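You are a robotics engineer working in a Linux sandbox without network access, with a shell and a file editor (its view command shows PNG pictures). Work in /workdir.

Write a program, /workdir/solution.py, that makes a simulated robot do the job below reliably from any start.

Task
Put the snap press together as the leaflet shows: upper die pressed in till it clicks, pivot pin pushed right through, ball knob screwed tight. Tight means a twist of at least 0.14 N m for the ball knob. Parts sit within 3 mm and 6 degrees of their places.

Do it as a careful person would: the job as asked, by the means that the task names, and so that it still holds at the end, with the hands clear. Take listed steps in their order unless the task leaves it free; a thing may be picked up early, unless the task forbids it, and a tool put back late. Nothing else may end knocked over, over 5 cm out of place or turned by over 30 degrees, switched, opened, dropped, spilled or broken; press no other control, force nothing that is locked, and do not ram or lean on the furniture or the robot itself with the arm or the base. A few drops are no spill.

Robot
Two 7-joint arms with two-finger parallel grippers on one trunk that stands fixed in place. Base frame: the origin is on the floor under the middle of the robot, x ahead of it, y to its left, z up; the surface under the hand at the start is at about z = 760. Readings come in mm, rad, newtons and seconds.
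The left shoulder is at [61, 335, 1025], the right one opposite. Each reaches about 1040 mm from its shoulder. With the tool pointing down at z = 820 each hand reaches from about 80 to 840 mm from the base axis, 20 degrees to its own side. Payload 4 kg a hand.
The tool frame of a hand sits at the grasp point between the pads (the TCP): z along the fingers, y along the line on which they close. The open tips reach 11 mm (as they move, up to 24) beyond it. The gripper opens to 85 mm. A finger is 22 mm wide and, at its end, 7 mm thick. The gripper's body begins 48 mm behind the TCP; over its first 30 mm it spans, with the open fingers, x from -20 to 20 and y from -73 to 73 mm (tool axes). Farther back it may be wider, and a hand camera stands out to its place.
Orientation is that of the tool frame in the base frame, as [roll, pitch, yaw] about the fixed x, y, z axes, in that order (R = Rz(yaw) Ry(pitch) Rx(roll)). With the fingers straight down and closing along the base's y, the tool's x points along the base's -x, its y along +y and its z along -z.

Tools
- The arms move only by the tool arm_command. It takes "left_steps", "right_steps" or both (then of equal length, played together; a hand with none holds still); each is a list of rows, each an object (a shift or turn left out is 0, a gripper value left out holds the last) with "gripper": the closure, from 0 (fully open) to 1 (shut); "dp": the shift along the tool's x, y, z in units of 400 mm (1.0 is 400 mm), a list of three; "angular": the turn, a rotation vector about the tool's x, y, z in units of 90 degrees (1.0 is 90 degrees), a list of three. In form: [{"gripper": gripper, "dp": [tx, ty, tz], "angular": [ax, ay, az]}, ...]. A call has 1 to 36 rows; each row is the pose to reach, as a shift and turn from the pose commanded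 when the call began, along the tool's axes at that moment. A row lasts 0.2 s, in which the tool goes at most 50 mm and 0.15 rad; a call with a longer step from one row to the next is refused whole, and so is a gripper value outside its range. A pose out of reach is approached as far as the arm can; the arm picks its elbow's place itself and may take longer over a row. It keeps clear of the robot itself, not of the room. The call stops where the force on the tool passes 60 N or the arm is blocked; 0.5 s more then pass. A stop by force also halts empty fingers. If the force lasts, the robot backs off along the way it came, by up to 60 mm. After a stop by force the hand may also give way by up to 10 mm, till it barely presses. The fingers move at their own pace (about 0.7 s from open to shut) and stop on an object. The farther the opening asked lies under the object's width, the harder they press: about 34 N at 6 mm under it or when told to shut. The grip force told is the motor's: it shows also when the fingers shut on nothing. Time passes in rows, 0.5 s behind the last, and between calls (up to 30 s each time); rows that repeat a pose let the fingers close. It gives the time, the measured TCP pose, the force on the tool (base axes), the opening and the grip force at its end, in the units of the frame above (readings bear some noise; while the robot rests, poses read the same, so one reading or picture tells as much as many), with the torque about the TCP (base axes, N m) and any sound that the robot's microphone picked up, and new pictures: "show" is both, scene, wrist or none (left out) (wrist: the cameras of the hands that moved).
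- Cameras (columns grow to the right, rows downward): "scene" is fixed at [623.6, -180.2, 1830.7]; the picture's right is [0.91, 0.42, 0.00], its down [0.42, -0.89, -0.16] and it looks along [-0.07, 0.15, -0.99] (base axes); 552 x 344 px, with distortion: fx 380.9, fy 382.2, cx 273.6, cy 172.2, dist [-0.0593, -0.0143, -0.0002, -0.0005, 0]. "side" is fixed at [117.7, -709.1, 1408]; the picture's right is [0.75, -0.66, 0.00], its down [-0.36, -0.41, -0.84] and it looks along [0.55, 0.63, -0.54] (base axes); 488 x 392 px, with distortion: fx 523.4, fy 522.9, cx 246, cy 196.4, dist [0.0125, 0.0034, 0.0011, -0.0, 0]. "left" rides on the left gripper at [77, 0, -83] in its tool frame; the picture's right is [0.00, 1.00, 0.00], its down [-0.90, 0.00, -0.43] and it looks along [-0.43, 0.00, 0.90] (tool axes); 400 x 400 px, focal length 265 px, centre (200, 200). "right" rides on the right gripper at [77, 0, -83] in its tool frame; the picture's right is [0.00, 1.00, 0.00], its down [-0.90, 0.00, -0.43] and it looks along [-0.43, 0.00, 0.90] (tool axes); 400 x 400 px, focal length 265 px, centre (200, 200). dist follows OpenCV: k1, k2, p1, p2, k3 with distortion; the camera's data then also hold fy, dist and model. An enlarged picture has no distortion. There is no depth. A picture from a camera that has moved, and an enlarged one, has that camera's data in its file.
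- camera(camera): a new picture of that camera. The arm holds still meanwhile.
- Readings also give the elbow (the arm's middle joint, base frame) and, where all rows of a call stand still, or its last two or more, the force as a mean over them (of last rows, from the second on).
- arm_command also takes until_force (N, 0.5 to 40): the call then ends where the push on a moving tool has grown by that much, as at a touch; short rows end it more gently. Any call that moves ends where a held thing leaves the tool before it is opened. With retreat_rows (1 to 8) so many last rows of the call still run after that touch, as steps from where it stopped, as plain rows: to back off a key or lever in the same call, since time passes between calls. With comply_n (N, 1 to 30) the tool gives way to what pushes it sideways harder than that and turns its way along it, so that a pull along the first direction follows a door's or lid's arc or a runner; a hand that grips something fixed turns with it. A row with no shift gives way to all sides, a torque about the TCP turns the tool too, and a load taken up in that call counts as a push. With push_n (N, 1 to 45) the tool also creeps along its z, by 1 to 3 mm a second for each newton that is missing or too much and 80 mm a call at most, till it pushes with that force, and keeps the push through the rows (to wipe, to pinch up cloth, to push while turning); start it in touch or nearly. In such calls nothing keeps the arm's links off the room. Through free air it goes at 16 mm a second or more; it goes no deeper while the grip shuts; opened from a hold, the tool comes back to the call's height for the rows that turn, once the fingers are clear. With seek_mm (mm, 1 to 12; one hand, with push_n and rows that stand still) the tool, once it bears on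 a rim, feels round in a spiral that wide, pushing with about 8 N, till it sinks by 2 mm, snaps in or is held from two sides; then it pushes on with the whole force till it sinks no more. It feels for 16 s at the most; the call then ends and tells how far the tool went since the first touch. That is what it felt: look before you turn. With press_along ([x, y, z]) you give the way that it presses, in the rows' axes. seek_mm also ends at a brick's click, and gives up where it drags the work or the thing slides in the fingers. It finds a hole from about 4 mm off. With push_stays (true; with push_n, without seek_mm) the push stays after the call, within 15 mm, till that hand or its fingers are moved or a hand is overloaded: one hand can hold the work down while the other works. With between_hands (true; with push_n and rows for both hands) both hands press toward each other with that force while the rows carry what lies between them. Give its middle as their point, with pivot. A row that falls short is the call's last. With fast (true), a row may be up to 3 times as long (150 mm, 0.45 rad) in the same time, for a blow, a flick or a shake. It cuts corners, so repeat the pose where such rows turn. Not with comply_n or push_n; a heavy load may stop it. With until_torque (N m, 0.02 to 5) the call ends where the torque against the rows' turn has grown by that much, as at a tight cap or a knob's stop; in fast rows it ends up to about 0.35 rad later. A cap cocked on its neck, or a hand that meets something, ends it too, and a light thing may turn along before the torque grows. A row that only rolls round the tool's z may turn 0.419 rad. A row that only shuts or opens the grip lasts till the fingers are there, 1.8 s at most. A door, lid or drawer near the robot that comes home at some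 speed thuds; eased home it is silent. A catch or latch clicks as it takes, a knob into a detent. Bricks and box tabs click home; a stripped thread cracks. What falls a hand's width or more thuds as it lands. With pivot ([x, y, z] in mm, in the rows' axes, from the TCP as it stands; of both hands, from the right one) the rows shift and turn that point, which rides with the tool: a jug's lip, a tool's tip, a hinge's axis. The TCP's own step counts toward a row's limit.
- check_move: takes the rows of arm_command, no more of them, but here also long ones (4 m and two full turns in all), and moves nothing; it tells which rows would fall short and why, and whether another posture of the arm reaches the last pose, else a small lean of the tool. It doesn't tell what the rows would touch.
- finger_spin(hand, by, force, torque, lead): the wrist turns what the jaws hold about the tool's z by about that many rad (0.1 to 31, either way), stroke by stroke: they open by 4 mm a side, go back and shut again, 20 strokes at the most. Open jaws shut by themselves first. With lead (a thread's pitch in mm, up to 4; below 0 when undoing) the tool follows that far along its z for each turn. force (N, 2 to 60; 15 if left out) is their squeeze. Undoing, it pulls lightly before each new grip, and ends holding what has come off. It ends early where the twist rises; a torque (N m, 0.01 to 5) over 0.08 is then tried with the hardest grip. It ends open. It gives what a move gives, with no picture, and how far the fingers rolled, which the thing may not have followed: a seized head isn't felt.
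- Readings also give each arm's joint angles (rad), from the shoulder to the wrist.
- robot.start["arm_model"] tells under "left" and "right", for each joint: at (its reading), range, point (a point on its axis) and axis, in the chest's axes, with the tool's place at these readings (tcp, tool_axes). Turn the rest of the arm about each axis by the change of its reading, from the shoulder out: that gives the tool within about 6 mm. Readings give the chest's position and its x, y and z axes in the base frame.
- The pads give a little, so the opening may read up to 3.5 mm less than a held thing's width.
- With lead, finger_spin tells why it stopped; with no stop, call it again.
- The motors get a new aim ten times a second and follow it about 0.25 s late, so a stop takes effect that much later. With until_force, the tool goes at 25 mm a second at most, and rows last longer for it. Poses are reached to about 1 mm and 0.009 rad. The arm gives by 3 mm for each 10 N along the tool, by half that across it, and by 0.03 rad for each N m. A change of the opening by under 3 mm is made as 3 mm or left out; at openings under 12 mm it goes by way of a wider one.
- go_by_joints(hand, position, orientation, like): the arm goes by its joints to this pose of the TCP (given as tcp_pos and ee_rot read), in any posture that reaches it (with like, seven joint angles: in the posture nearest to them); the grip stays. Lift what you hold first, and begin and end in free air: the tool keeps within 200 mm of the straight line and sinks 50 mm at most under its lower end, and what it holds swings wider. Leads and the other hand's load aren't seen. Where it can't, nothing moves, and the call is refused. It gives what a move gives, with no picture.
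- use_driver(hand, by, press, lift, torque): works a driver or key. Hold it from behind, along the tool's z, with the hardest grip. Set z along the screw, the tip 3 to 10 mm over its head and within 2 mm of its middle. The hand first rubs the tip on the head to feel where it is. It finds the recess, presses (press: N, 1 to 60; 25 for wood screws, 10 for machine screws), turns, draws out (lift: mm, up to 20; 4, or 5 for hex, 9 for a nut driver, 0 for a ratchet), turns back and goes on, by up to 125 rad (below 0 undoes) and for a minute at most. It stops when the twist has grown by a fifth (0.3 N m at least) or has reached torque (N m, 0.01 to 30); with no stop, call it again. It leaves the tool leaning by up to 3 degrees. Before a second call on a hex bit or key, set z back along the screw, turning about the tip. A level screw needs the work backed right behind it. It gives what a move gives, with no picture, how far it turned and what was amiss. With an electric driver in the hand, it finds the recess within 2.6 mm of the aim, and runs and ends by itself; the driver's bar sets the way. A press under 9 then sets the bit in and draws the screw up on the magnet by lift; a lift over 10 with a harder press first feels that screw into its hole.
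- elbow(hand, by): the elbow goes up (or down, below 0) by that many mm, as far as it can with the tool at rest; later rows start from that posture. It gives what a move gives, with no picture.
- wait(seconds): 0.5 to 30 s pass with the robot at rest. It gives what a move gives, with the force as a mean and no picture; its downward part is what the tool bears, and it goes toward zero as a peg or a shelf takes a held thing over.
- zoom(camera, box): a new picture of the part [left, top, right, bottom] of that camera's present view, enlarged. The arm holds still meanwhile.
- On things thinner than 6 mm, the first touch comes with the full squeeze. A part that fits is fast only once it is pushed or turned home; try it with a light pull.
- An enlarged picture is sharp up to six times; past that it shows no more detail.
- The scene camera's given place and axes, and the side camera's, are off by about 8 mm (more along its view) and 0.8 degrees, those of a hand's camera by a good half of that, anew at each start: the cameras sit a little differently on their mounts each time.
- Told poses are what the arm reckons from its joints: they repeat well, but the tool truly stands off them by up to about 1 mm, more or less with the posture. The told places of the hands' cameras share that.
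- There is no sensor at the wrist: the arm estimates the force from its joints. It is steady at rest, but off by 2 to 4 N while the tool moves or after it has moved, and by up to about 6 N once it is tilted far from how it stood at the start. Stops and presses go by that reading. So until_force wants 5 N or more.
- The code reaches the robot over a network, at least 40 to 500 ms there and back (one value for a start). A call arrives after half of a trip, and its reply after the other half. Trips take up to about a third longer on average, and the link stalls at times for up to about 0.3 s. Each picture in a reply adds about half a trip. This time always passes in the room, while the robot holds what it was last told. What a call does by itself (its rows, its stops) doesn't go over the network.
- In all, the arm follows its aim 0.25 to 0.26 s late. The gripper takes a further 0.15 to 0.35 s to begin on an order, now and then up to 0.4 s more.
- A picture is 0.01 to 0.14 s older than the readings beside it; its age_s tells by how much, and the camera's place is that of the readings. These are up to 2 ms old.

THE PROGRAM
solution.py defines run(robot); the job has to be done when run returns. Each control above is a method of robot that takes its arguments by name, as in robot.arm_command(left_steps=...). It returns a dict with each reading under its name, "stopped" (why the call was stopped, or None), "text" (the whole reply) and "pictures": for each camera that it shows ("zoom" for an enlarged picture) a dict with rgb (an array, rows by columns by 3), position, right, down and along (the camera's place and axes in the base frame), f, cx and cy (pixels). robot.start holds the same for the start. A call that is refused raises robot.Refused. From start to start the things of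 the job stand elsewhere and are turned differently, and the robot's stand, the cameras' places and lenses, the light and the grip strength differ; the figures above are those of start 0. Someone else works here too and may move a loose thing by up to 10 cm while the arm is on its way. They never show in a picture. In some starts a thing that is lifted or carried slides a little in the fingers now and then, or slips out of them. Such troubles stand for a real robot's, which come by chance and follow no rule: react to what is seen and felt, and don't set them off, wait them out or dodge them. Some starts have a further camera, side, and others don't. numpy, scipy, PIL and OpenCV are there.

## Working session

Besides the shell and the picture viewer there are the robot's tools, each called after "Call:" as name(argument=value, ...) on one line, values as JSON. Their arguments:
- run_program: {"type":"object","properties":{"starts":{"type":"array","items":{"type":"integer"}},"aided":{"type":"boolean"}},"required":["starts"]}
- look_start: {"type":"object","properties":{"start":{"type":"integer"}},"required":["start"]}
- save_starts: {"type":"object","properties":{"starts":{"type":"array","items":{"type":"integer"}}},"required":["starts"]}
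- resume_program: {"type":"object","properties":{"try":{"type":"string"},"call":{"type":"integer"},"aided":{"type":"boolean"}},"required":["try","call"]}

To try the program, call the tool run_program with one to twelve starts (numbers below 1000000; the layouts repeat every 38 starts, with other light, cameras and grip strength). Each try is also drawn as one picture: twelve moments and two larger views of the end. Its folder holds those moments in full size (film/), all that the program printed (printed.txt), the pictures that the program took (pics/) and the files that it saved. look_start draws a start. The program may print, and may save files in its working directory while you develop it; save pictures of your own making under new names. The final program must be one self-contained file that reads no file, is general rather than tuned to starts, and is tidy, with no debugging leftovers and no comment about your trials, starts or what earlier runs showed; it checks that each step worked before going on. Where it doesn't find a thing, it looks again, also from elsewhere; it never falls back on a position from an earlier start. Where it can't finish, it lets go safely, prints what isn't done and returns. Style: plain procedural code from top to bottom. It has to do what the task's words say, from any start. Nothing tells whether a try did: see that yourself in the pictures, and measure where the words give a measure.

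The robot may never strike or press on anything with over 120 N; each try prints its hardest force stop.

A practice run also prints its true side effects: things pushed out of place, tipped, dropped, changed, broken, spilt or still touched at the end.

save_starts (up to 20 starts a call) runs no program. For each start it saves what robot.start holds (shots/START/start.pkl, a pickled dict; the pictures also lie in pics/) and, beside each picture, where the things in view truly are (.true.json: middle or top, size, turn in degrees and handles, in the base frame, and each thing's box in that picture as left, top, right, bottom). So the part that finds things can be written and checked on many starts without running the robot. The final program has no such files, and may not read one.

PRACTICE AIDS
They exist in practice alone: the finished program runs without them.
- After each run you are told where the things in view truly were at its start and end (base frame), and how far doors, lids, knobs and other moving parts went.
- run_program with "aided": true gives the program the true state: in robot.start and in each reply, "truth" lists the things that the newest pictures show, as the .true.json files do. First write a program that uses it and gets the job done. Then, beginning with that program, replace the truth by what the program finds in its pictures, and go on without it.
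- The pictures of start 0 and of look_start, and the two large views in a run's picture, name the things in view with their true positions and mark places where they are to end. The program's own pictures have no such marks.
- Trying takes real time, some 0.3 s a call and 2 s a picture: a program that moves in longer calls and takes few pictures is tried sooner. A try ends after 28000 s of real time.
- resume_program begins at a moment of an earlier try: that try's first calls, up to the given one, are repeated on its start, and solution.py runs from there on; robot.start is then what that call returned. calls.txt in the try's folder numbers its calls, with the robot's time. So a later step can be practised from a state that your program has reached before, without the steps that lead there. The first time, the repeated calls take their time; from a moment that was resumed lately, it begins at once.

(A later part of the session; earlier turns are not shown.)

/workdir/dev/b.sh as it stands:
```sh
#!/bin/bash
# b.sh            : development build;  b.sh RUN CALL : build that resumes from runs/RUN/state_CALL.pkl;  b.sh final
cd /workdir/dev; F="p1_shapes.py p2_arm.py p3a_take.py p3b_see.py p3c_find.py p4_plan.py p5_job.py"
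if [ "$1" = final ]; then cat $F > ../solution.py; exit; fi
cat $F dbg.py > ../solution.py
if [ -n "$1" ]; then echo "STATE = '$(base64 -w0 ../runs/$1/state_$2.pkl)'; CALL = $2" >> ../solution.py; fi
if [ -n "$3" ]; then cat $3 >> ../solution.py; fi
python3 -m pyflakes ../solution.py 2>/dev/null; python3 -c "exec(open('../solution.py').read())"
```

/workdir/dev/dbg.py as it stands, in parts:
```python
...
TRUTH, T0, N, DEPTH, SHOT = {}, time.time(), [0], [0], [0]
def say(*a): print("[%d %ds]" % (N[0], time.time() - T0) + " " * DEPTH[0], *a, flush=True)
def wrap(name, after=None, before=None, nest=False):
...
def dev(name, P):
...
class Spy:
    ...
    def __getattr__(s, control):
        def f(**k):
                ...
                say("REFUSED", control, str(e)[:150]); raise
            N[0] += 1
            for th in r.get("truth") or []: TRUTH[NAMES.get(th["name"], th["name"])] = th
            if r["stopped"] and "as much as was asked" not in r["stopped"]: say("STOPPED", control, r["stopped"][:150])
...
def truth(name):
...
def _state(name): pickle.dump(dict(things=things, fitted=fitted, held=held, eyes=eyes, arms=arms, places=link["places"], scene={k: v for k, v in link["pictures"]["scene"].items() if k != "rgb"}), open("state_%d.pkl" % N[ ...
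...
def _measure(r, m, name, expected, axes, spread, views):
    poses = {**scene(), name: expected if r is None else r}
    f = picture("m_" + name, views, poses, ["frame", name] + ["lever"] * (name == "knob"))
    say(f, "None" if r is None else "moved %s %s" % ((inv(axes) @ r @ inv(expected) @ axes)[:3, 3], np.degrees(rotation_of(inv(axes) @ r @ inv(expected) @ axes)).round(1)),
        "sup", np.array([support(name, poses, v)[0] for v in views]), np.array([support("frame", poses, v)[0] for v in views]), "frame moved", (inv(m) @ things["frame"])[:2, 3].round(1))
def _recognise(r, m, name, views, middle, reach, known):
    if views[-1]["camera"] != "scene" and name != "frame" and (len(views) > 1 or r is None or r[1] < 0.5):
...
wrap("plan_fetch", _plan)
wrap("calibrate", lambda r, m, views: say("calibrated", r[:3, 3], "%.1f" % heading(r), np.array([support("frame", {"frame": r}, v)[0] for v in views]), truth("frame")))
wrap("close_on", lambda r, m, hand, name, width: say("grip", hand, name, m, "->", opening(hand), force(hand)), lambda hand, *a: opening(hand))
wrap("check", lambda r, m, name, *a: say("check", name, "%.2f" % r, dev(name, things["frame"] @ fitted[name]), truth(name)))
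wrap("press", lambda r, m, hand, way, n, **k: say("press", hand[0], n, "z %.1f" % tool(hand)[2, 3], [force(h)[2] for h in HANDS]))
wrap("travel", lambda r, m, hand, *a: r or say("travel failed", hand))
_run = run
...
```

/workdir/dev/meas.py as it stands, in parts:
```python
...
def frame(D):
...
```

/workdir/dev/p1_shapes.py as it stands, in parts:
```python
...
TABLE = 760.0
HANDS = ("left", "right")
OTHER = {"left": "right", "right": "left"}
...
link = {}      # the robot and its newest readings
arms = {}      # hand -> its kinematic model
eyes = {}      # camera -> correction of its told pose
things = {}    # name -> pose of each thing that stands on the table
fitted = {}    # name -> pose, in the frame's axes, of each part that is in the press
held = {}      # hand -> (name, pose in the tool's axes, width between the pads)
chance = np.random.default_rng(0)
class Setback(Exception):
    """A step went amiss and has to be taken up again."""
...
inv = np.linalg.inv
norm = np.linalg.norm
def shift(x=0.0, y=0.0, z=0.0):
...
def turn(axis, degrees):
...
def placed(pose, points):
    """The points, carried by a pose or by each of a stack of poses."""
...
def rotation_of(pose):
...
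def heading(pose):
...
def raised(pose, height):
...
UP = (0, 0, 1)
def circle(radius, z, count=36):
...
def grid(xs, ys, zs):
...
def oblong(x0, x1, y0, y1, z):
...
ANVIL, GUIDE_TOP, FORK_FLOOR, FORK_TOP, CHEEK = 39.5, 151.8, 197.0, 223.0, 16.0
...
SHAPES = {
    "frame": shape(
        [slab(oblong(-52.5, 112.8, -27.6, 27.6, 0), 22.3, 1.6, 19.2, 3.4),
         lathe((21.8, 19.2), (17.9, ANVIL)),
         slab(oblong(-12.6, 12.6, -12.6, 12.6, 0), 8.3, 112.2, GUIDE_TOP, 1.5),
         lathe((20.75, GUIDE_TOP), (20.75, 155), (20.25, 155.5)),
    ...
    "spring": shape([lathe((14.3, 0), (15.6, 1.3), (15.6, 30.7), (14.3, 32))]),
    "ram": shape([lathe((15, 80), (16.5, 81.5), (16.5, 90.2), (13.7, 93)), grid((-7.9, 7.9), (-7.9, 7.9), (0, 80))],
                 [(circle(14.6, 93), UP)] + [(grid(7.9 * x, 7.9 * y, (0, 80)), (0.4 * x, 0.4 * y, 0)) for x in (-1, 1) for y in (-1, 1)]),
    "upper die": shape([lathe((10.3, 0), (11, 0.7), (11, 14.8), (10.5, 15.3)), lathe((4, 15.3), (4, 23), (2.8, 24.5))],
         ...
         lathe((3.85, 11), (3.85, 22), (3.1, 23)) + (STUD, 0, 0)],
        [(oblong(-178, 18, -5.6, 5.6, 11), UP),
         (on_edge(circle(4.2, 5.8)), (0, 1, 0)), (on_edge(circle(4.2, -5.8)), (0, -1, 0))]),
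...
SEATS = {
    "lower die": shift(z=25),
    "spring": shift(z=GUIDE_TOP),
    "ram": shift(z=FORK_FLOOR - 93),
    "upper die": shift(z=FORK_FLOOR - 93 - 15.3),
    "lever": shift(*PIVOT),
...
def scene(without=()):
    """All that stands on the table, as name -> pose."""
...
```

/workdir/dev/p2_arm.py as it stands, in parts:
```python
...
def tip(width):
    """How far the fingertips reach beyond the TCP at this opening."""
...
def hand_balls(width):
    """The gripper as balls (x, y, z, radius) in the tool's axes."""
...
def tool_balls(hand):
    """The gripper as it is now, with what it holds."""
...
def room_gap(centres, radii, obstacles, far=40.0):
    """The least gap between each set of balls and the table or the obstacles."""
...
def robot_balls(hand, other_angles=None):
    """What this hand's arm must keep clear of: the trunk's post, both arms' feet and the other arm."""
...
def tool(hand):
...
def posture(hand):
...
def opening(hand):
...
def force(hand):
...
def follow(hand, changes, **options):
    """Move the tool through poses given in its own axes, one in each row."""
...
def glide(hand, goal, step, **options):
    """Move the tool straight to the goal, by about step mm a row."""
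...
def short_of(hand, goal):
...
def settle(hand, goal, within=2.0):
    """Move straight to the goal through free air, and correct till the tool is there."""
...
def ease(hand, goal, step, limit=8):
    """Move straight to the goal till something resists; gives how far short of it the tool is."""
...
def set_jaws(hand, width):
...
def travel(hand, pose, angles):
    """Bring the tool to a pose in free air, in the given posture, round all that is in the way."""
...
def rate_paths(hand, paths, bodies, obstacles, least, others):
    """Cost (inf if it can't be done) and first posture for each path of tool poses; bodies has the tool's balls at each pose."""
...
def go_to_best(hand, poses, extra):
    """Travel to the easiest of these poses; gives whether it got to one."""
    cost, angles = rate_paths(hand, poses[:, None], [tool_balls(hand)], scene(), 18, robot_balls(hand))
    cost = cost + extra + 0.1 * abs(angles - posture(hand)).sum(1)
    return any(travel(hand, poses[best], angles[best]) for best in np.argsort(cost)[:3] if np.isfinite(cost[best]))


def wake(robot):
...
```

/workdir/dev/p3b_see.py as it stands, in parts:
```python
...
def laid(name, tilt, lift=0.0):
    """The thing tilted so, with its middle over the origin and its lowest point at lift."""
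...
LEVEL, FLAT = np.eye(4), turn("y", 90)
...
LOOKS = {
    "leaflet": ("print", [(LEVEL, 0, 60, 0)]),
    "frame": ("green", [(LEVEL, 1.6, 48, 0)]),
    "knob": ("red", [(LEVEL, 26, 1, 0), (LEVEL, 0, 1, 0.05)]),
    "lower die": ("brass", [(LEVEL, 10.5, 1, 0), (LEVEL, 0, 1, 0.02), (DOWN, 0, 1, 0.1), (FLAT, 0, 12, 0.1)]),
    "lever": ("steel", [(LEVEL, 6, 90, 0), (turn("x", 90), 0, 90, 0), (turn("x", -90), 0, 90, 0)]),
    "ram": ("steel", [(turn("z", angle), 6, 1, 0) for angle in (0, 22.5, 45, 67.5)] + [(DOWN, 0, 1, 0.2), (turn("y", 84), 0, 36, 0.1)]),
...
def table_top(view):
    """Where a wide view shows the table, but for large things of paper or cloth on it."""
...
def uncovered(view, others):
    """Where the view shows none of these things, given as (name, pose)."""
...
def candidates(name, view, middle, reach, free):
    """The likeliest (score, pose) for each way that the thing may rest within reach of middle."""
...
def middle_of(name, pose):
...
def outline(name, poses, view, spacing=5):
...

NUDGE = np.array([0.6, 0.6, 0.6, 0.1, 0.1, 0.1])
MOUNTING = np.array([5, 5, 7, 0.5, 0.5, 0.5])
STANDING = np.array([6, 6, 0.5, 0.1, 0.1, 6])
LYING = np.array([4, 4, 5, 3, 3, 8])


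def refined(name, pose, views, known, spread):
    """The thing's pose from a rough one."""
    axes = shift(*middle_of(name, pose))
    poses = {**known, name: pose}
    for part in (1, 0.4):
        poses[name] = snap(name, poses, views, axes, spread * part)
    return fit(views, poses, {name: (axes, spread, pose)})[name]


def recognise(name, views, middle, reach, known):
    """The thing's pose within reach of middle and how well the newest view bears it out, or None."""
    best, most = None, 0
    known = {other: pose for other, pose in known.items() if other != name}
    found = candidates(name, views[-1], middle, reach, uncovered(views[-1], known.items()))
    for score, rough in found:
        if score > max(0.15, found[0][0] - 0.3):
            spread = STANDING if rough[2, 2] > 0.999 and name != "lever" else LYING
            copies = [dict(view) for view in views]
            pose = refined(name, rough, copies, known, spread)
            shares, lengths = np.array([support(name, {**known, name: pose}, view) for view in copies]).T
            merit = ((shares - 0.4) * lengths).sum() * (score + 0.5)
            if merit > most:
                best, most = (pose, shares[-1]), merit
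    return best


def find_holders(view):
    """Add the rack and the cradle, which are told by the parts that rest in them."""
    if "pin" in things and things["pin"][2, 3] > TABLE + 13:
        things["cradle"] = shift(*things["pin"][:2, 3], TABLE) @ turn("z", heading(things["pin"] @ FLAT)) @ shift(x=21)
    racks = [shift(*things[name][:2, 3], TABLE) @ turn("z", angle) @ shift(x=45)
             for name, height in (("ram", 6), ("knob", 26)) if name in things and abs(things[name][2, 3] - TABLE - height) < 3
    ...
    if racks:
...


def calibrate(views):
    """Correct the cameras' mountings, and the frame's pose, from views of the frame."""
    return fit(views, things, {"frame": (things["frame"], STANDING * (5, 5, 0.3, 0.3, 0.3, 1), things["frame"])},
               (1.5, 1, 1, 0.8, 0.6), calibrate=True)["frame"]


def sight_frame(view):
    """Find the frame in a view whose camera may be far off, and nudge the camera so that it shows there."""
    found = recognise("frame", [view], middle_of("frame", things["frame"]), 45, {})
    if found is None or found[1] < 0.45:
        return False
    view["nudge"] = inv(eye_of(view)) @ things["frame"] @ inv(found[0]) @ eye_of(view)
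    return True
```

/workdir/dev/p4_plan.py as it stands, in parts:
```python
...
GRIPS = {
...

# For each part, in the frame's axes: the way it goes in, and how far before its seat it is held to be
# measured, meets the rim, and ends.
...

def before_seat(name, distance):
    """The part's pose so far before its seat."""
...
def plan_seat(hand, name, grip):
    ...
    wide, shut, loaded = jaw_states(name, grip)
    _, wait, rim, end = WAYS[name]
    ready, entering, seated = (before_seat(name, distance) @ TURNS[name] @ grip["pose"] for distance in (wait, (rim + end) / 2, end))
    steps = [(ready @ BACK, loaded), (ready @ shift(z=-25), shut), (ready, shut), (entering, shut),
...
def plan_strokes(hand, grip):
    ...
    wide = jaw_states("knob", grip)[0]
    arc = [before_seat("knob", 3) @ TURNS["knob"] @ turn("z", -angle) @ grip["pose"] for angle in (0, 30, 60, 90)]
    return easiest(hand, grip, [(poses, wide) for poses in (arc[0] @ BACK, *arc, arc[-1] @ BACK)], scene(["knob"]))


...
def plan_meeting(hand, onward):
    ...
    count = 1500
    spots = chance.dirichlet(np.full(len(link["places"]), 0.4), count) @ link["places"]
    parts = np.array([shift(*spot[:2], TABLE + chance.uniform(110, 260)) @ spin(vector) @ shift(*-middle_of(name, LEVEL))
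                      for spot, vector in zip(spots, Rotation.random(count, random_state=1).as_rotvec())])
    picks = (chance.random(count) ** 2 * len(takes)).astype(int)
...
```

View /tmp/a.jpg

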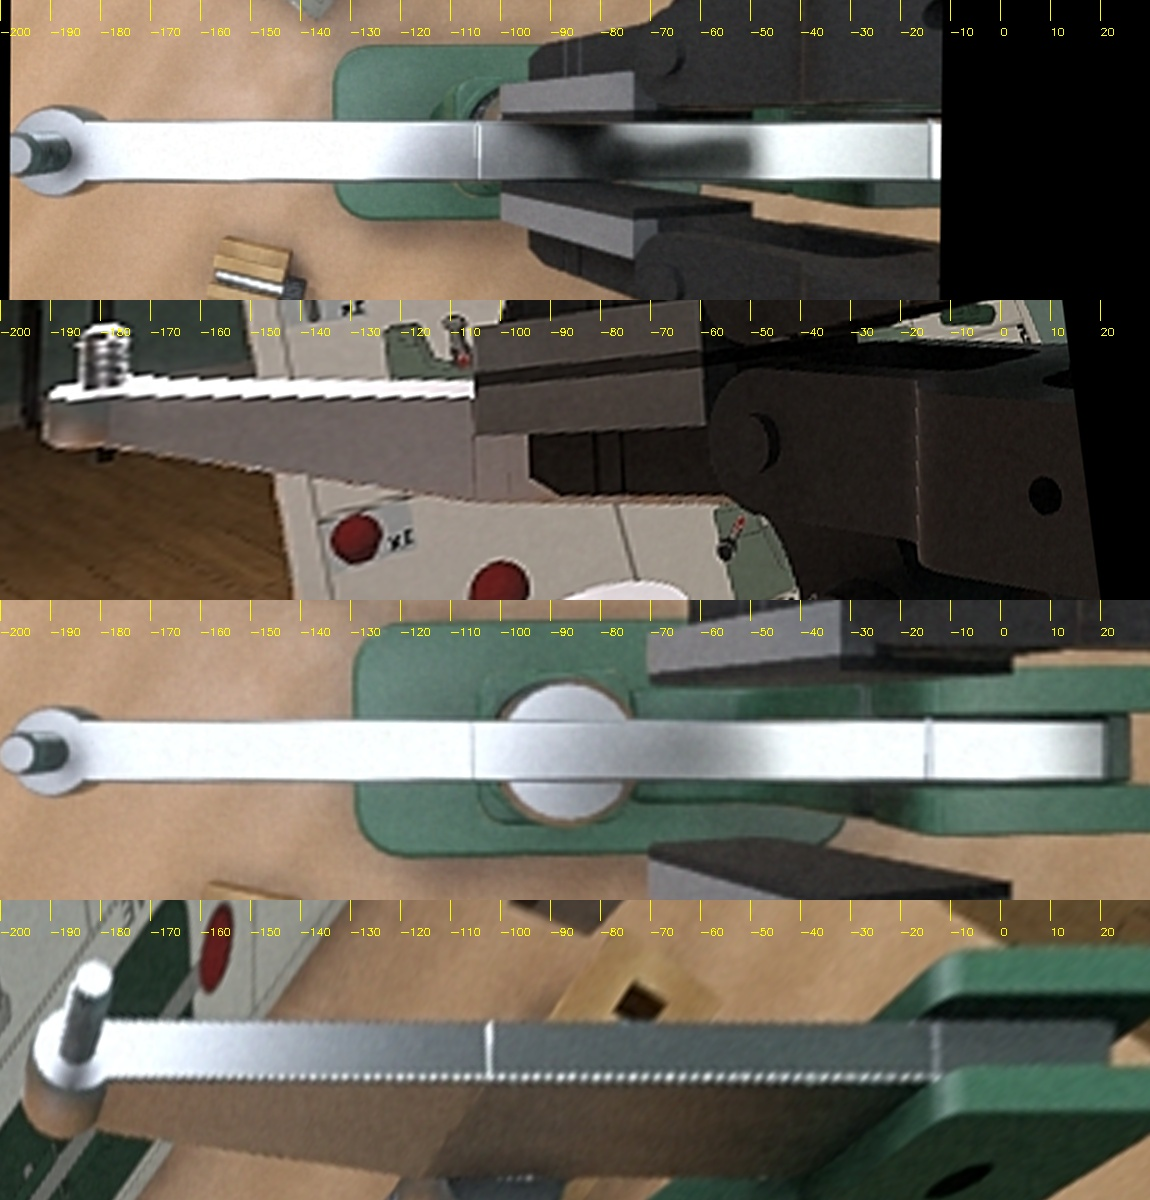

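```bash
cd /workdir/dev; mkdir -p old25; cp p*.py dbg.py old25/; python3 - <<'E'
import re
def sub(f,a,b):
    s=open(f).read(); assert s.count(a)==1,(f,a,s.count(a)); open(f,'w').write(s.replace(a,b))
# shapes
sub('p1_shapes.py','''grid((-7.9, 7.9), (-7.9, 7.9), (0, 80))],
                 [(circle(14.6, 93), UP)] + [(grid(7.9 * x, 7.9 * y, (0, 80)),''','''
                  np.r_[grid((-7.9, 7.9), (-7.9, 7.9), (2.5, 80)), oblong(-6, 6, -6, 6, 0)]],
                 [(circle(14.6, 93), UP)] + [(grid(7.9 * x, 7.9 * y, (2.5, 80)),''')
sub('p1_shapes.py','(13.7, 93)), \n','(13.7, 93)),\n')
sub('p1_shapes.py','''        [(oblong(-178, 18, -5.6, 5.6, 11), UP),''','''        [(oblong(-105, -14, -5.6, 5.6, 11), UP), (oblong(-14, 18.5, -5.6, 5.6, 11), UP),
         (grid((-178, -105), -5.6, 11), UP), (grid((-178, -105), 5.6, 11), UP),''')
# arm
sub('p2_arm.py','''    """Travel to the easiest of these poses; gives whether it got to one."""
    cost, angles = rate_paths(hand, poses[:, None], [tool_balls(hand)], scene(), 18, robot_balls(hand))
    cost = cost + extra + 0.1 * abs(angles - posture(hand)).sum(1)
    return any(travel(hand, poses[best], angles[best]) for best in np.argsort(cost)[:3] if np.isfinite(cost[best]))
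''','''    """Travel to the easiest of these poses and open the jaws, if empty, out of the camera's way; gives whether it got to one."""
    balls = tool_balls(hand) if hand in held else hand_balls(85)
    cost, angles = rate_paths(hand, poses[:, None], [balls], scene(), 18, robot_balls(hand))
    cost = cost + extra + 0.1 * abs(angles - posture(hand)).sum(1)
    there = any(travel(hand, poses[best], angles[best]) for best in np.argsort(cost)[:3] if np.isfinite(cost[best]))
    if there and hand not in held and opening(hand) < 80:
        set_jaws(hand, 85)
    return there
''')
# see
sub('p3b_see.py','[(LEVEL, 6, 90, 0), (turn("x", 90)','[(LEVEL, 8.2, 90, 0), (LEVEL, 0, 90, 0), (turn("x", 90)')
s=open('p3b_see.py').read()
s=s[:s.index('NUDGE = np.array')]+'''NUDGE = np.array([0.6, 0.6, 0.6, 0.1, 0.1, 0.1])
MOUNTING = np.array([5, 5, 7, 0.5, 0.5, 0.5])
STANDING = np.array([6, 6, 0.5, 0.1, 0.1, 6])
LYING = np.array([4, 4, 4, 4, 4, 8])
ASKEW = np.array([4, 4, 5, 0.7, 0.7, 0.5])


def refined(name, pose, views, known, spread):
    """The thing's pose from a rough one."""
    axes = shift(*middle_of(name, pose)) @ turn("z", heading(pose))
    squares = placed(inv(axes), corners(name, pose)) ** 2
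    radii = np.sqrt((squares.sum(1, keepdims=True) - squares).max(0))
    spread = np.r_[spread[:3], np.minimum(spread[3:], np.degrees(6 / radii))]
    poses = {**known, name: pose}
    for part in (1, 0.6, 0.3):
        poses[name] = snap(name, poses, views, axes, spread * part)
    return fit(views, poses, {name: (axes, spread, pose)})[name]


def recognise(name, views, middle, reach, known, guesses=()):
    """The thing's pose within reach of middle and how well the newest view bears it out, or None."""
    best, most = None, 0
    known = {other: pose for other, pose in known.items() if other != name}
    found = candidates(name, views[-1], middle, reach, uncovered(views[-1], known.items()))
    likely = [(score, rough) for score, rough in found[:5] if score > max(0.15, found[0][0] - 0.3)]
    for score, rough in likely + [(max(found[0][0] - 0.1, 0), guess) for guess in guesses]:
        spread = STANDING if rough[2, 2] > 0.999 and name != "lever" else LYING
        copies = [dict(view) for view in views]
        pose = refined(name, rough, copies, known, spread)
        shares, lengths = np.array([support(name, {**known, name: pose}, view) for view in copies]).T
        merit = ((shares - 0.4) * lengths).sum() * (score + 0.5)
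        if merit > most:
            best, most = (pose, shares[-1]), merit
    return best


'''+s[s.index('def find_holders'):s.index('def calibrate(')]+'''def calibrate(views):
    """Correct the cameras' mountings, and the frame's pose, from views of the frame."""
    return fit(views, things, {"frame": (things["frame"], STANDING * (5, 5, 0.3, 0.3, 0.3, 1), things["frame"])},
               (1.5, 1, 1, 0.8, 0.6), calibrate=True)["frame"]


def align(view, poses, rough, spread):
    """Nudge the view's camera so that the frame, which shows at about the rough pose, shows in its place."""
    seen = refined("frame", rough, [view], poses if rough is poses["frame"] else {}, spread)
    view["nudge"] = view["nudge"] @ inv(eye_of(view)) @ poses["frame"] @ inv(seen) @ eye_of(view)
    return support("frame", poses, view)[0] > 0.55


def sight_frame(view):
    """Find the frame in a view whose camera may be far off, and align the view with it; gives whether that worked."""
    found = recognise("frame", [view], middle_of("frame", things["frame"]), 45, {})
    return found is not None and align(view, things, found[0], ASKEW)
'''
open('p3b_see.py','w').write(s)
E
cat > p3c_find.py <<'E'


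# ---------------------------------------------------------------- finding and measuring the parts

# How far a pose may be off, in mm along and degrees about its axes.
FIRM = np.array([1.5, 1.5, 0.3, 0.1, 0.1, 0.4])
GRIPPED = np.array([3, 0.8, 3, 2, 7, 2])
SEATED = np.array([1.5, 1.5, 2.5, 1.5, 1.5, 1.5])
HINGED = np.array([1.5, 1.2, 0.6, 0.5, 0.5, 1.2])
CLOSE_UP = {"distances": (190, 260), "slopes": (12, 25, 40, 60)}


def spot(name, view, ruled_out=()):
    """The thing's likeliest pose in a wide view, or None."""
    if "top" not in view:
        view["top"] = table_top(view)
    known = {other: pose for other, pose in scene([name]).items() if name != "frame" or other not in fitted}
    free = uncovered(view, [*known.items(), *((name, pose) for pose in ruled_out)]) & (view["top"] | (name == "leaflet"))
    rough = candidates(name, view, np.array([650, 0]), 450, free)[0][1]
    found = recognise(name, [view], middle_of(name, rough), 60 if name in ("leaflet", "frame") else 15, known)
    return found and found[0]


def survey(view, names):
    """Place these things, and their holders, by the scene camera's view."""
    for name in names:
        things.pop(name, None)
    for name in names:
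        if (pose := spot(name, view)) is not None:
            things[name] = pose
    find_holders(view)


def loose_parts():
    return [name for name in LOOKS if name in SEATS and name not in fitted and name not in [part[0] for part in held.values()]]


def look(points, margin, views=(), distances=(220, 290), slopes=(40, 55, 70, 85), hands=HANDS):
    """A view of the points from another side than the given views, by a hand that can get there, or None."""
    for hand in sorted(hands, key=lambda hand: (hand in held, norm(arms[hand]["shoulder"] - points.mean(0)))):
        if len(hands) > 1:
            park(OTHER[hand])
        if go_and_look(hand, points, distances, slopes, views):
            return shoot(hand, points, margin)
    return None


def sweep():
    """Views of the whole work area by the hands' cameras."""
    for y, x in itertools.product((0, -300, 300), (440, 720)):
        if view := look(grid((x - 20, x + 20), (y - 20, y + 20), TABLE), 190, (), (430, 500), (62, 75, 88)):
            yield view


def clear_overview():
    for hand in HANDS:
        park(hand)
    return overview()


def find_frame(whole):
    """Place the frame by the scene camera's view or, failing that, by the hands' cameras."""
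    for view in itertools.chain([whole], sweep()):
        pose = spot("frame", view)
        if pose is not None and support("frame", {"frame": pose}, view)[0] > 0.45:
            things["frame"] = pose
            return
    raise Setback("the frame was not found")


def calibrate_hand(hand):
    """Correct the told place of the hand's camera by views of the frame from afar and from near."""
    tried, sights = [], []
    for _ in range(6):
        if len(sights) < 3:
            tried += filter(None, [look(corners("frame", things["frame"])[::5], 5, tried, (300, 380), (35, 50, 65, 80), [hand])])
            sights += [view for view in tried[-1:] if "tried" not in view and view.setdefault("tried", True) and sight_frame(view)]
    if not sights:
        raise Setback(f"the {hand} camera doesn't see the frame")
    things["frame"] = calibrate(sights)
    for _ in range(2):
        head = placed(things["frame"], grid((-20, 60), (-20, 20), (115, 165)))
        view = look(head, 50, sights[3:], (150, 190), (20, 35, 50, 65), [hand])
        if view and align(view, things, things["frame"], ASKEW / 2):
            sights.append(view)
    things["frame"] = calibrate(sights)
    park(hand)


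def get_bearings():
    """Find the frame and all round it, and use the frame to correct the cameras' told places."""
    whole = clear_overview()
    survey(whole, list(LOOKS))
    if "frame" not in things or support("frame", things, whole)[0] < 0.45:
        find_frame(whole)
    for hand in HANDS:
        calibrate_hand(hand)
    if sight_frame(whole):
        calibrate([whole])
    survey(whole, ["leaflet"] + loose_parts())
    link["places"] = np.array([middle_of(name, things[name]) for name in things if name != "leaflet"])


def examine(name, pose, reach):
    """Look for the part near this pose from two sides; if it is there, note its pose and those of its neighbours."""
    views = []
    for margin, within in ((55, reach), (45, 12)):
        views += filter(None, [look(corners(name, pose), margin, views)])
        found = views and recognise(name, views, middle_of(name, pose), within, scene(), [pose])
        if not found or found[1] < 0.45:
            return False
        pose = found[0]
    things[name] = pose
    for other in loose_parts():
        if other in things and other not in (name, "lever") and norm(things[other][:2, 3] - pose[:2, 3]) < 60:
            things[other] = refined(other, things[other], views, scene([other]), STANDING / 3)
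    return True


def locate(name):
    """Find the part: where it was last seen, else by the scene camera, else by the hands' cameras."""
    if name in things and examine(name, things[name], 18):
        return
    whole, ruled_out = clear_overview(), []
    survey(whole, loose_parts())
    things.pop(name, None)
    for view in itertools.chain([whole] * 3, sweep()):
        if (pose := spot(name, view, ruled_out)) is not None:
            things[name] = pose
            if examine(name, pose, 40):
                return
            ruled_out.append(things.pop(name))
    raise Setback(f"the {name} was not found")


def borne_out(name, poses, views):
    """The share of the thing's outline that the views bear out together, and the length of that outline."""
    shares, lengths = np.array([support(name, poses, view) for view in views]).T
    return shares @ lengths / (lengths.sum() + 5), lengths.sum()


def measure(name, expected, axes, spread, views):
    """The pose of a part near the press, found together with the frame's, or None if it isn't about there."""
    poses = {**scene(), name: expected}
    free = {"frame": (things["frame"], FIRM, things["frame"])}
    if name in ("pin", "knob") and "lever" in fitted:
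        free["lever"] = poses["lever"], HINGED, poses["lever"]
    for base, (origin, play, _) in free.items():
        poses[base] = snap(base, poses, views, origin, 1.3 * play)
    for view in views:
        share, length = support("frame", poses, view)
        if share < 0.65 and length > 80:
            align(view, poses, poses["frame"], ASKEW * (0.5, 0.5, 0.4, 0.3, 0.3, 0.4))
    poses = fit(views, poses, free, (1.5, 1))
    share, length = borne_out("frame", poses, views)
    if share < 0.42 and length > 200:
        raise Setback("the frame isn't where it was")
    for wider in (1, 2.5):
        poses[name] = expected
        for part in (1, 0.6, 0.3):
            poses[name] = snap(name, poses, views, axes, spread * wider * part)
        poses = fit(views, poses, {**free, name: (axes, spread * wider, expected)}, (1.5, 1, 0.7, 0.5))
        if borne_out(name, poses, views)[0] > 0.65 - wider / 20:
            things["frame"] = poses["frame"]
            if "lever" in free:
                fitted["lever"] = inv(poses["frame"]) @ poses["lever"]
            return poses[name]
    return None


def measure_held(hand, views):
    """Correct the held part's pose in the hand by these views; gives whether they show it."""
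    name, carried, width = held[hand]
    pose = measure(name, tool(hand) @ carried, tool(hand) @ shift(z=tip(width) - 7), GRIPPED, views)
    if pose is not None:
        held[hand] = name, inv(tool(hand)) @ pose, width
    return pose is not None


def as_told(view, pose):
    """A pose found with this view, as the arm that took the view reckons it."""
    return view["told"] @ eyes[view["camera"]] @ inv(eye_of(view)) @ pose


def last_look(hand, name):
    """The part's pose as this hand reckons it, seen just before the hand goes for it."""
    view = shoot(hand, corners(name, scene()[name]), 20)
    pose = refined(name, scene()[name], [view], scene([name]), FIRM * (1, 1, 1.5, 1, 1, 2))
    if support(name, {**scene(), name: pose}, view)[0] < 0.4:
        raise Setback(f"the {name} is no longer where it was")
    return as_told(view, pose)
E
python3 - <<'E'
def sub(f,a,b):
    s=open(f).read(); assert s.count(a)==1,(f,a,s.count(a)); open(f,'w').write(s.replace(a,b))
sub('/workdir/dev/p3c_find.py','''        if len(sights) < 3:
            tried += filter(None, [look(corners("frame", things["frame"])[::5], 5, tried, (300, 380), (35, 50, 65, 80), [hand])])
            sights += [view for view in tried[-1:] if "tried" not in view and view.setdefault("tried", True) and sight_frame(view)]
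''','''        if len(sights) < 3 and (view := look(corners("frame", things["frame"])[::5], 5, tried, (300, 380), (35, 50, 65, 80), [hand])):
            tried.append(view)
            sights += [view] * sight_frame(view)
''')
f='/workdir/dev/p4_plan.py'
s=open(f).read()
a=s.index('# For each part, in the frame'); b=s.index('def before_seat')
s=s[:a]+'''# For each part: the way it goes in, in the frame's axes, and how far before its seat it is held
# to be measured, is just clear of the rim, is surely past the rim, and is let go.
WAYS = {"lower die": ((0, 0, -1), 20, 17, 10.5, 0), "spring": ((0, 0, -1), 10, 6.5, 0.5, 0), "ram": ((0, 0, -1), 86, 49, 41, 0),
        "upper die": ((0, 0, 1), 15, 11.5, 4.5, 1.5), "lever": ((0, 0, -1), 31, 28, 21.5, 0), "pin": ((0, 1, 0), 44, 40, 32, 0),
        "knob": ((0, 0, -1), 18, 14.5, 8.5, 7.5)}
LIFTS = {"lower die": 19, "ram": 25, "lever": 20, "knob": 18}
# How far from its place a part may be measured and still count as put in.
LIMITS = {"lower die": 3, "spring": 3.3, "ram": 5, "upper die": 4, "lever": 1.5, "pin": 20, "knob": 11}


'''+s[b:]
open(f,'w').write(s)
sub(f,'''    _, wait, rim, end = WAYS[name]
    ready, entering, seated = (before_seat(name, distance) @ TURNS[name] @ grip["pose"] for distance in (wait, (rim + end) / 2, end))''','''    _, wait, clear, _, end = WAYS[name]
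    ready, entering, seated = (before_seat(name, distance) @ TURNS[name] @ grip["pose"] for distance in (wait, (clear + end) / 2, end))''')
sub(f,'''    arc = [before_seat("knob", 3) @ TURNS["knob"] @ turn("z", -angle) @ grip["pose"] for angle in (0, 30, 60, 90)]
    return easiest(hand, grip, [(poses, wide) for poses in (arc[0] @ BACK, *arc, arc[-1] @ BACK)], scene(["knob"]))
''','''    arc = [shift(*before_seat("knob", 3)[:3, 3]) @ TURNS["knob"] @ turn("z", -angle) @ grip["pose"] for angle in (0, 30, 60, 90)]
    return easiest(hand, grip, [(poses, wide) for poses in (arc[0] @ BACK, *arc)], scene(["knob"]))


def plan_touch(hand, spot, others):
    """Down the spot's z with shut fingertips till they are at the spot: cost, path and first posture."""
    tips = [shift(x=(11 * np.sin(np.radians(slope)) - 6.5 * np.cos(np.radians(slope))) * (slope < 90)) @ slanted(slope, 0, 0) @ turn("z", flip)
            for slope in (90, 70, 50, 35) for flip in (0, 180)]
    tips = np.array([turn("z", side) @ pose for pose in tips for side in range(0, 360, 15)])
    paths = np.stack([spot @ shift(z=40) @ tips, spot @ tips], 1)
    cost, angles = rate_paths(hand, paths, [hand_balls(0)] * 2, scene(), 1.5, others)
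    return cost.min(), paths[cost.argmin()], angles[cost.argmin()]


def free_spots(count):
    """Random points on the table, among the places where the things stood."""
    return chance.dirichlet(np.full(len(link["places"]), 0.4), count) @ link["places"][:, :2]


def plan_rest(hand):
    """Down to a free spot with the held part lying as it can rest (the second pose), and back along the fingers."""
    name, carried, width = held[hand]
    grip = {"pose": inv(carried), "width": width, "cost": 0}
    wide, _, loaded = jaw_states(name, grip)
    tilts = [rest[0] @ twirl for rest in LOOKS[name][1] for twirl in TURNS[name][::max(1, len(TURNS[name]) // 12)]]
    rests = np.array([laid(name, tilt, 0.5) @ grip["pose"] for tilt in tilts])
    at = np.array([shift(*spot) @ turn("z", chance.uniform(0, 360)) @ rests[chance.integers(len(rests))] for spot in free_spots(2000)])
    lifted = {other: raised(pose, 100) for other, pose in scene().items()}
    gaps = room_gap(placed(raised(at, 100), loaded[:, :3]), loaded[:, 3], lifted)
    at = at[gaps >= min(25, gaps.max())]
    return easiest(hand, grip, [(raised(at, 50), loaded), (at, wide), (at @ BACK, wide)], scene())
''')
sub(f,'''    spots = chance.dirichlet(np.full(len(link["places"]), 0.4), count) @ link["places"]
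    parts = np.array([shift(*spot[:2], TABLE''','''    parts = np.array([shift(*spot, TABLE''')
sub(f,'in zip(spots, Rotation.random','in zip(free_spots(count), Rotation.random')
E
cat > p5_job.py <<'E'


# ---------------------------------------------------------------- handling the parts

def go(hand, pose, angles):
    if not travel(hand, pose, angles):
        raise Setback(f"the {hand} arm found no way")


def close_on(hand, name, width):
    """Shut the jaws; they must come to rest at the part's width."""
    if abs(set_jaws(hand, 0) - width) > 3.5:
        set_jaws(hand, width + SPARE)
        settle(hand, tool(hand) @ BACK)
        raise Setback(f"the fingers missed the {name}")


def reach_in(hand, name, goal):
    """Bring the open fingers along their own line round the part."""
    settle(hand, goal @ shift(z=-32), 0.5)
    if ease(hand, goal, 4, 10) > 2.5:
        settle(hand, tool(hand) @ BACK)
        raise Setback(f"the fingers met something on their way to the {name}")
    settle(hand, goal, 0.5)


def let_go(hand):
    _, _, width = held.pop(hand)
    set_jaws(hand, width + SPARE)
    settle(hand, tool(hand) @ BACK)


def put_down(hand):
    """Lay the held part on a free spot of the table."""
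    park(OTHER[hand])
    cost, path, angles = plan_rest(hand)
    if np.isinf(cost):
        raise Setback(f"there is no place to lay the {held[hand][0]} down")
    go(hand, path[0], angles)
    ease(hand, raised(path[1], -1), 4)
    name, carried, _ = held[hand]
    things[name] = tool(hand) @ carried
    let_go(hand)


def fetch(name, onward):
    """Pick the part up in a grip that leads on into the press."""
    for _, hand, grip, path, angles in plan_fetch(name, onward)[:4]:
        park(OTHER[hand])
        set_jaws(hand, grip["width"] + SPARE)
        if travel(hand, path[0], angles):
            break
    else:
        raise Setback(f"no hand can take the {name} where it is")
    pose = last_look(hand, name)
    path = pose @ inv(things[name]) @ path
    reach_in(hand, name, path[2])
    close_on(hand, name, grip["width"])
    del things[name]
    held[hand] = name, inv(path[2]) @ pose, grip["width"]
    glide(hand, path[3], 4)
    glide(hand, path[-1], 8)


def hand_over(hand, onward):
    """Pass the held part to the other hand."""
    other, name = OTHER[hand], held[hand][0]
    meeting = plan_meeting(hand, onward)
    if meeting is None:
        put_down(hand)
        raise Setback(f"the hands can't bring the {name} to the press")
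    give, give_angles, grip, take, take_angles = meeting
    go(hand, give, give_angles)
    set_jaws(other, grip["width"] + SPARE)
    go(other, tool(hand) @ held[hand][1] @ take @ BACK, take_angles)
    views = [shoot(camera, corners(name, tool(hand) @ held[hand][1]), 15) for camera in (hand, other)]
    if not measure_held(hand, views):
        raise Setback(f"the {name} doesn't show in the hand as it should")
    pose = as_told(views[1], tool(hand) @ held[hand][1])
    reach_in(other, name, pose @ take)
    close_on(other, name, grip["width"])
    held[other] = name, inv(take), grip["width"]
    let_go(hand)


def bring(name, onward):
    """Carry the held part, by way of the other hand if need be, to just before its seat; gives the hand that has it."""
    for _ in range(4):
        hand = next(iter(held))
        park(OTHER[hand])
        cost, path, angles = plan_seat(hand, name, {"pose": inv(held[hand][1]), "width": held[hand][2], "cost": 0})
        if np.isfinite(cost):
            go(hand, path[0], angles)
            settle(hand, path[2])
            return hand
        hand_over(hand, onward)
    raise Setback(f"the hands can't bring the {name} to the press")


def line_up(hand, name):
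    """Measure the held part against the press with both hands' cameras; gives whether that worked."""
    points = np.r_[corners(name, tool(hand) @ held[hand][1]), corners(name, before_seat(name, WAYS[name][2]))]
    fork = placed(things["frame"], grid((60, 115), (-20, 20), (190, 255)))
    views = []
    for target in (points, fork if name == "lever" else points):
        views += filter(None, [look(target, 22, views, **CLOSE_UP, hands=[OTHER[hand]])])
    park(OTHER[hand])
    return measure_held(hand, [shoot(hand, points, 22)] + views)


def aim(hand, distance, offset=(0, 0, 0)):
    """The tool's pose that has the held part so far before its seat, and off by an offset in the frame's axes."""
    name, carried, _ = held[hand]
    seat = shift(*things["frame"][:3, :3] @ offset) @ before_seat(name, distance)
    angle = heading(inv(seat) @ tool(hand) @ carried)
    if name in ("ram", "lever"):
        angle = 360 / len(TURNS[name]) * round(angle * len(TURNS[name]) / 360)
    return seat @ turn("z", angle) @ inv(carried)


def feel_in(hand, name, offset=(0, 0, 0)):
    """Ease the held part into its seat, trying round about if it meets the rim; gives whether it got there."""
    _, wait, clear, inside, end = WAYS[name]
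    settle(hand, aim(hand, wait, offset), 0.4)
    if ease(hand, aim(hand, clear, offset), 3) > 2:
        return False
    for around in np.r_[np.zeros((1, 3)), circle(0.6 if name == "ram" else 1.2, 0, 6)] + offset:
        settle(hand, aim(hand, clear, around), 0.25)
        if ease(hand, aim(hand, inside, around), 1) < 1.8:
            return ease(hand, aim(hand, end - 0.7, around), 2) < 2.5
    return False


def seat_lever(hand, name):
    """Lower the lever into the fork clear of the back stop, then slide it back."""
    if not feel_in(hand, name, np.array([-3.5, 0, 0])):
        return False
    settle(hand, aim(hand, 0.4, (-3.5, 0, 0)), 0.4)
    settle(hand, aim(hand, 0.3), 0.25)
    return True


def frame_given(hand):
    """How far along the pin the frame's fork shows from its place, in this hand's camera."""
    name, carried, _ = held[hand]
    view = shoot(hand, corners(name, before_seat(name, 0)), 35)
    pose = refined("frame", things["frame"], [view], {**scene(), name: tool(hand) @ carried}, np.array([0.8, 4, 0.5, 0.1, 0.1, 0.2]))
    return (inv(things["frame"]) @ as_told(view, pose))[1, 3]


def push_pin(hand, name):
    """Push the pin through in stages; the frame would give way if it missed a hole, so look after each."""
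    settle(hand, aim(hand, WAYS[name][1]), 0.25)
    ease(hand, aim(hand, WAYS[name][2]), 1.5)
    at_rest = frame_given(hand)
    for distance in (WAYS[name][3], 22, 9):
        if ease(hand, aim(hand, distance), 1.5) > 2 or frame_given(hand) - at_rest > 2.5:
            return False
    return ease(hand, aim(hand, -0.5), 1.5) < 2


def press(hand, way, newtons, **options):
    return follow(hand, [LEVEL] * 8, push_n=newtons, press_along=list(np.array(way, float) @ tool(hand)[:3, :3]), **options)


def snap_in(hand, name):
    """Hold the ram down with the other hand, and press the upper die up into it till it clicks."""
    other = OTHER[hand]
    cost, path, angles = plan_touch(other, things["frame"] @ shift(z=FORK_FLOOR + 3), robot_balls(other))
    if np.isinf(cost):
        return False
    set_jaws(other, 0)
    go(other, path[0], angles)
    settle(other, path[1], 0.5)
    press(other, (0, 0, -1), 12, push_stays=True)
    link["heard"] = ""
    if feel_in(hand, name):
        for newtons in (8, 14, 20, 26, 32, 38, 43):
            if "snap" in link["heard"] or press(other, (0, 0, -1), min(newtons + 5, 45), push_stays=True)["stopped"]:
                break
            press(hand, UP, newtons)
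        press(hand, UP, 2)
    settle(other, raised(tool(other), 45))
    return "snap" in link["heard"] and "pop" not in link["heard"]


def off_place(name, pose):
    """How far, in mm, the ends of a part's axis are from their places; the lever may swing sideways in its fork."""
    ends = corners(name, LEVEL) * ((1, 0, 0) if name == "lever" else UP)
    errors = placed(inv(before_seat(name, 0)) @ pose, ends) - ends
    return norm(errors * ((1, 0, 0.3) if name == "lever" else 1), axis=1).max()


def check(name, hand=None, limit=None):
    """Measure where a part sits in the press, beginning with this hand's camera; gives how far it is from its place."""
    expected, limit = scene()[name], limit or LIMITS[name]
    views = [shoot(hand, corners(name, expected), 25)] if hand else []
    for count in (2, 4):
        for _ in range(count - len(views)):
            views += filter(None, [look(corners(name, expected), 25, views, **CLOSE_UP)])
        pose = measure(name, expected, expected, HINGED if name == "lever" else SEATED, views) if views else None
        if pose is not None and off_place(name, pose) < limit:
            fitted[name] = inv(things["frame"]) @ pose
            return off_place(name, pose)
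    del fitted[name]
    if pose is not None:
        things[name] = pose
    raise Setback(f"the {name} isn't in its place")


def set_in(hand, name):
    """Line the held part up with its seat, set it in and let go."""
    step = {"upper die": snap_in, "lever": seat_lever, "pin": push_pin}.get(name, feel_in)
    for _ in range(3):
        if line_up(hand, name) and step(hand, name):
            return let_go(hand)
        settle(hand, aim(hand, WAYS[name][1]))
    raise Setback(f"the {name} didn't go in")


def put_in(name):
    """Find a part, bring it to the press, set it in and see that it sits."""
    for hand in [hand for hand in held if held[hand][0] != name]:
        put_down(hand)
    if not held:
        locate(name)
    onward = onward_costs(name)
    if not held:
        fetch(name, onward)
    hand = bring(name, onward)
    try:
        set_in(hand, name)
    except Setback:
        if hand in held:
            ease(hand, aim(hand, WAYS[name][1]), 3)
            raise
        things.pop(name, None)
        for side in HANDS:
            back_off(side)
    fitted[name] = inv(things["frame"]) @ before_seat(name, WAYS[name][4] * (name == "knob"))
    check(name, hand)


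def push_pin_home():
    """See that the pin is right through; push on its head with a fingertip if it isn't."""
    for _ in range(3):
        if (out := check("pin")) < 1.5:
            return
        spot = before_seat("pin", out + 3) @ shift(z=12)
        plans = {hand: plan_touch(hand, spot, robot_balls(hand, arms[OTHER[hand]]["parked"])) for hand in HANDS}
        hand = min(HANDS, key=lambda hand: plans[hand][0])
        cost, path, angles = plans[hand]
        if np.isinf(cost):
            break
        park(OTHER[hand])
        set_jaws(hand, 0)
        go(hand, path[0], angles)
        settle(hand, path[1], 0.5)
        ease(hand, shift(*things["frame"][:3, 1] * (out + 4.5)) @ path[1], 1)
        settle(hand, path[0])
        fitted["pin"] = SEATS["pin"]
    raise Setback("the pin isn't right through")


def swing(hand, axis, degrees, sink, **options):
    """Turn the tool about the z of a pose that is given in the tool's axes, and sink along it."""
    shares = np.linspace(0, 1, 2 + int(abs(degrees) / 7.6))[1:]
    return follow(hand, [axis @ turn("z", degrees * share) @ shift(z=-sink * share) @ inv(axis) for share in shares], **options)


def turn_knob(strokes):
    """Screw the knob down by up to so many quarter turns, with the lever in the middle of its fork; gives whether it is tight."""
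    cost, path, angles, hand, grip = min(((*plan_strokes(hand, grip), hand, grip) for hand in HANDS for grip in GRIPS["knob"]),
                                         key=lambda plan: plan[0])
    if np.isinf(cost):
        raise Setback("no hand can turn the knob")
    park(OTHER[hand])
    set_jaws(hand, grip["width"] + SPARE)
    go(hand, path[0], angles)
    start = shift(*last_look(hand, "knob")[:2, 3] - before_seat("knob", 3)[:2, 3]) @ path[1]
    reach_in(hand, "knob", start)
    close_on(hand, "knob", grip["width"])
    start = shift(*-things["frame"][:3, 1] * fitted["knob"][1, 3]) @ start
    settle(hand, start, 0.4)
    axis, stops = inv(grip["pose"]), 0
    for left in range(strokes, 0, -1):
        stopped = swing(hand, axis, -90, 0.8, until_torque=0.22)["stopped"]
        turned = heading(start @ inv(tool(hand)))
        stops = stops + 1 if stopped and (turned < 30 or not stops) else int(bool(stopped))
        set_jaws(hand, grip["width"] + SPARE)
        swing(hand, axis, turned, -0.8 * turned / 90)
        if stops == 2 or left == 1:
            break
        if short_of(hand, start) > 0.3:
            settle(hand, start, 0.3)
        close_on(hand, "knob", grip["width"])
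    settle(hand, tool(hand) @ BACK)
    fitted["lever"] = SEATS["lever"]
    fitted["knob"] = raised(SEATS["knob"], 0 if stops == 2 else max(0, fitted["knob"][2, 3] - SEATS["knob"][2, 3] - strokes * 1.25 / 4))
    return check("knob", hand) < 2.5 and stops == 2


def finish():
    """Screw the knob tight, and see that this has neither worked the pin out nor left the lever askew."""
    push_pin_home()
    for _ in range(3):
        tight = turn_knob(32)
        push_pin_home()
        if tight and abs(fitted["knob"][1, 3]) < 3:
            return
    raise Setback("the knob isn't tight")


def back_off(hand):
    """Draw the hand away if it stands close to anything."""
    balls, poses = tool_balls(hand), np.array([tool(hand), tool(hand) @ BACK, raised(tool(hand), 55)])
    here, behind, _ = room_gap(placed(poses, balls[:, :3]), balls[:, 3], scene())
    if here < 12:
        ease(hand, poses[1 if behind > here else 2], 5, 12)


def recover():
    """After a setback, get the hands clear and see whether the frame and its newest part still stand as they did."""
    for hand in HANDS:
        back_off(hand)
    view = look(corners("frame", things["frame"])[::5], 30, (), (300, 380), (35, 50, 65))
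    pose = view and refined("frame", things["frame"], [view], scene(), STANDING / 2)
    if view is None or support("frame", {**scene(), "frame": pose}, view)[0] < 0.55:
        find_frame(clear_overview())
        view = look(corners("frame", things["frame"])[::5], 30, (), (300, 380), (35, 50, 65))
        pose = refined("frame", things["frame"], [view], scene(), STANDING / 2) if view else things["frame"]
    things["frame"] = pose
    if fitted:
        check(list(fitted)[-1])


def next_step():
    if "places" not in link:
        return "bearings"
    return next((name for name in SEATS if name not in fitted), "tightening")


def run(robot):
    wake(robot)
    setbacks, shaken, done = [], False, False
    while not done and setbacks.count(step := next_step()) < 7:
        try:
            if step == "bearings":
                get_bearings()
            elif shaken:
                shaken = False
                recover()
            elif step == "tightening":
                finish()
                done = True
            else:
                put_in(step)
        except (Setback, robot.Refused) as trouble:
            print(f"{step}: {trouble}")
            setbacks.append(step)
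            shaken = step != "bearings"
    for hand in HANDS:
        try:
            if hand in held:
                put_down(hand)
            park(hand)
        except (Setback, robot.Refused) as trouble:
            print(trouble)
    missing = [name for name in SEATS if name not in fitted]
    print("The press is put together." if done else f"Not done: {', '.join(missing + ['tightening the knob'])}.")
E
python3 - <<'E'
def sub(f,a,b):
    s=open(f).read(); assert s.count(a)==1,(f,a,s.count(a)); open(f,'w').write(s.replace(a,b))
f='/workdir/dev/dbg.py'
sub(f,'def _recognise(r, m, name, views, middle, reach, known):','def _recognise(r, m, name, views, middle, reach, known, guesses=()):')
sub(f,'["frame", name] + ["lever"] * (name == "knob"))','["frame", name] + ["lever"] * (name in ("knob", "pin")))')
sub(f,'''"frame moved", (inv(m) @ things["frame"])[:2, 3].round(1))''','''"frame moved", (inv(m) @ things["frame"])[:2, 3].round(1),
        ("lever %s %s" % (dev("lever", poses["lever"]), np.array([support("lever", poses, v)[0] for v in views]))) if name in ("knob", "pin") and "lever" in fitted else "")''')
sub(f,'''for v in views]), truth("frame")))''','''for v in views]), truth("frame"), views[0]["camera"], np.r_[eyes[views[0]["camera"]][:3, 3], np.degrees(rotation_of(eyes[views[0]["camera"]]))]))''')
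sub(f,'''wrap("close_on", lambda r, m, hand, name, width: say("grip"''','''wrap("close_on", lambda r, m, hand, name, width: name in fitted or say("grip"''')
sub(f,'wrap("check", lambda r, m, name, *a:','wrap("check", lambda r, m, name, *a, **k:')
sub(f,'wrap("travel",','''wrap("finish", before=lambda: _state("finish"), nest=True)
wrap("recover", before=lambda: _state("recover"), nest=True)
wrap("put_down", before=lambda hand: say("put_down", hand))
wrap("hand_over", before=lambda hand, *a: say("hand_over", hand))
wrap("frame_given", lambda r, m, hand: say("frame_given %.2f" % r, things["frame"][:3, :3].T @ force(hand)))
wrap("last_look", lambda r, m, hand, name: say("last_look", hand, name, (r - scene()[name])[:3, 3]))
def _swing(r, m, hand, axis, degrees, sink, **k):
    if k: say("stroke %.0f" % heading(m[0] @ inv(tool(hand))), "T", np.array(link[hand + "_wrist_torque"]) - m[1], "F0", things["frame"][:3, :3].T @ m[2], "F", things["frame"][:3, :3].T @ force(hand), opening(hand), "%.1fs" % (r["time_s"] - m[3]), (r["stopped"] or "")[:60])
wrap("swing", _swing, lambda hand, *a, **k: (tool(hand), np.array(link[hand + "_wrist_torque"]), force(hand), link.get("t", 0)))
wrap("plan_strokes", lambda r, m, hand, grip: np.isfinite(r[0]) and r[0] < 1.6 and say("strokes", hand, grip["zone"], "%.1f" % r[0]))
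wrap("travel",''')
sub(f,'            N[0] += 1\n','            N[0] += 1; link["t"] = r.get("time_s", 0)\n')
E
./b.sh; cd /workdir; python3 - <<'E'
exec(open('/workdir/solution.py').read())
print(SHAPES['ram']['solids'][1]['points'].shape)
E
```

```text
(12, 3)
```

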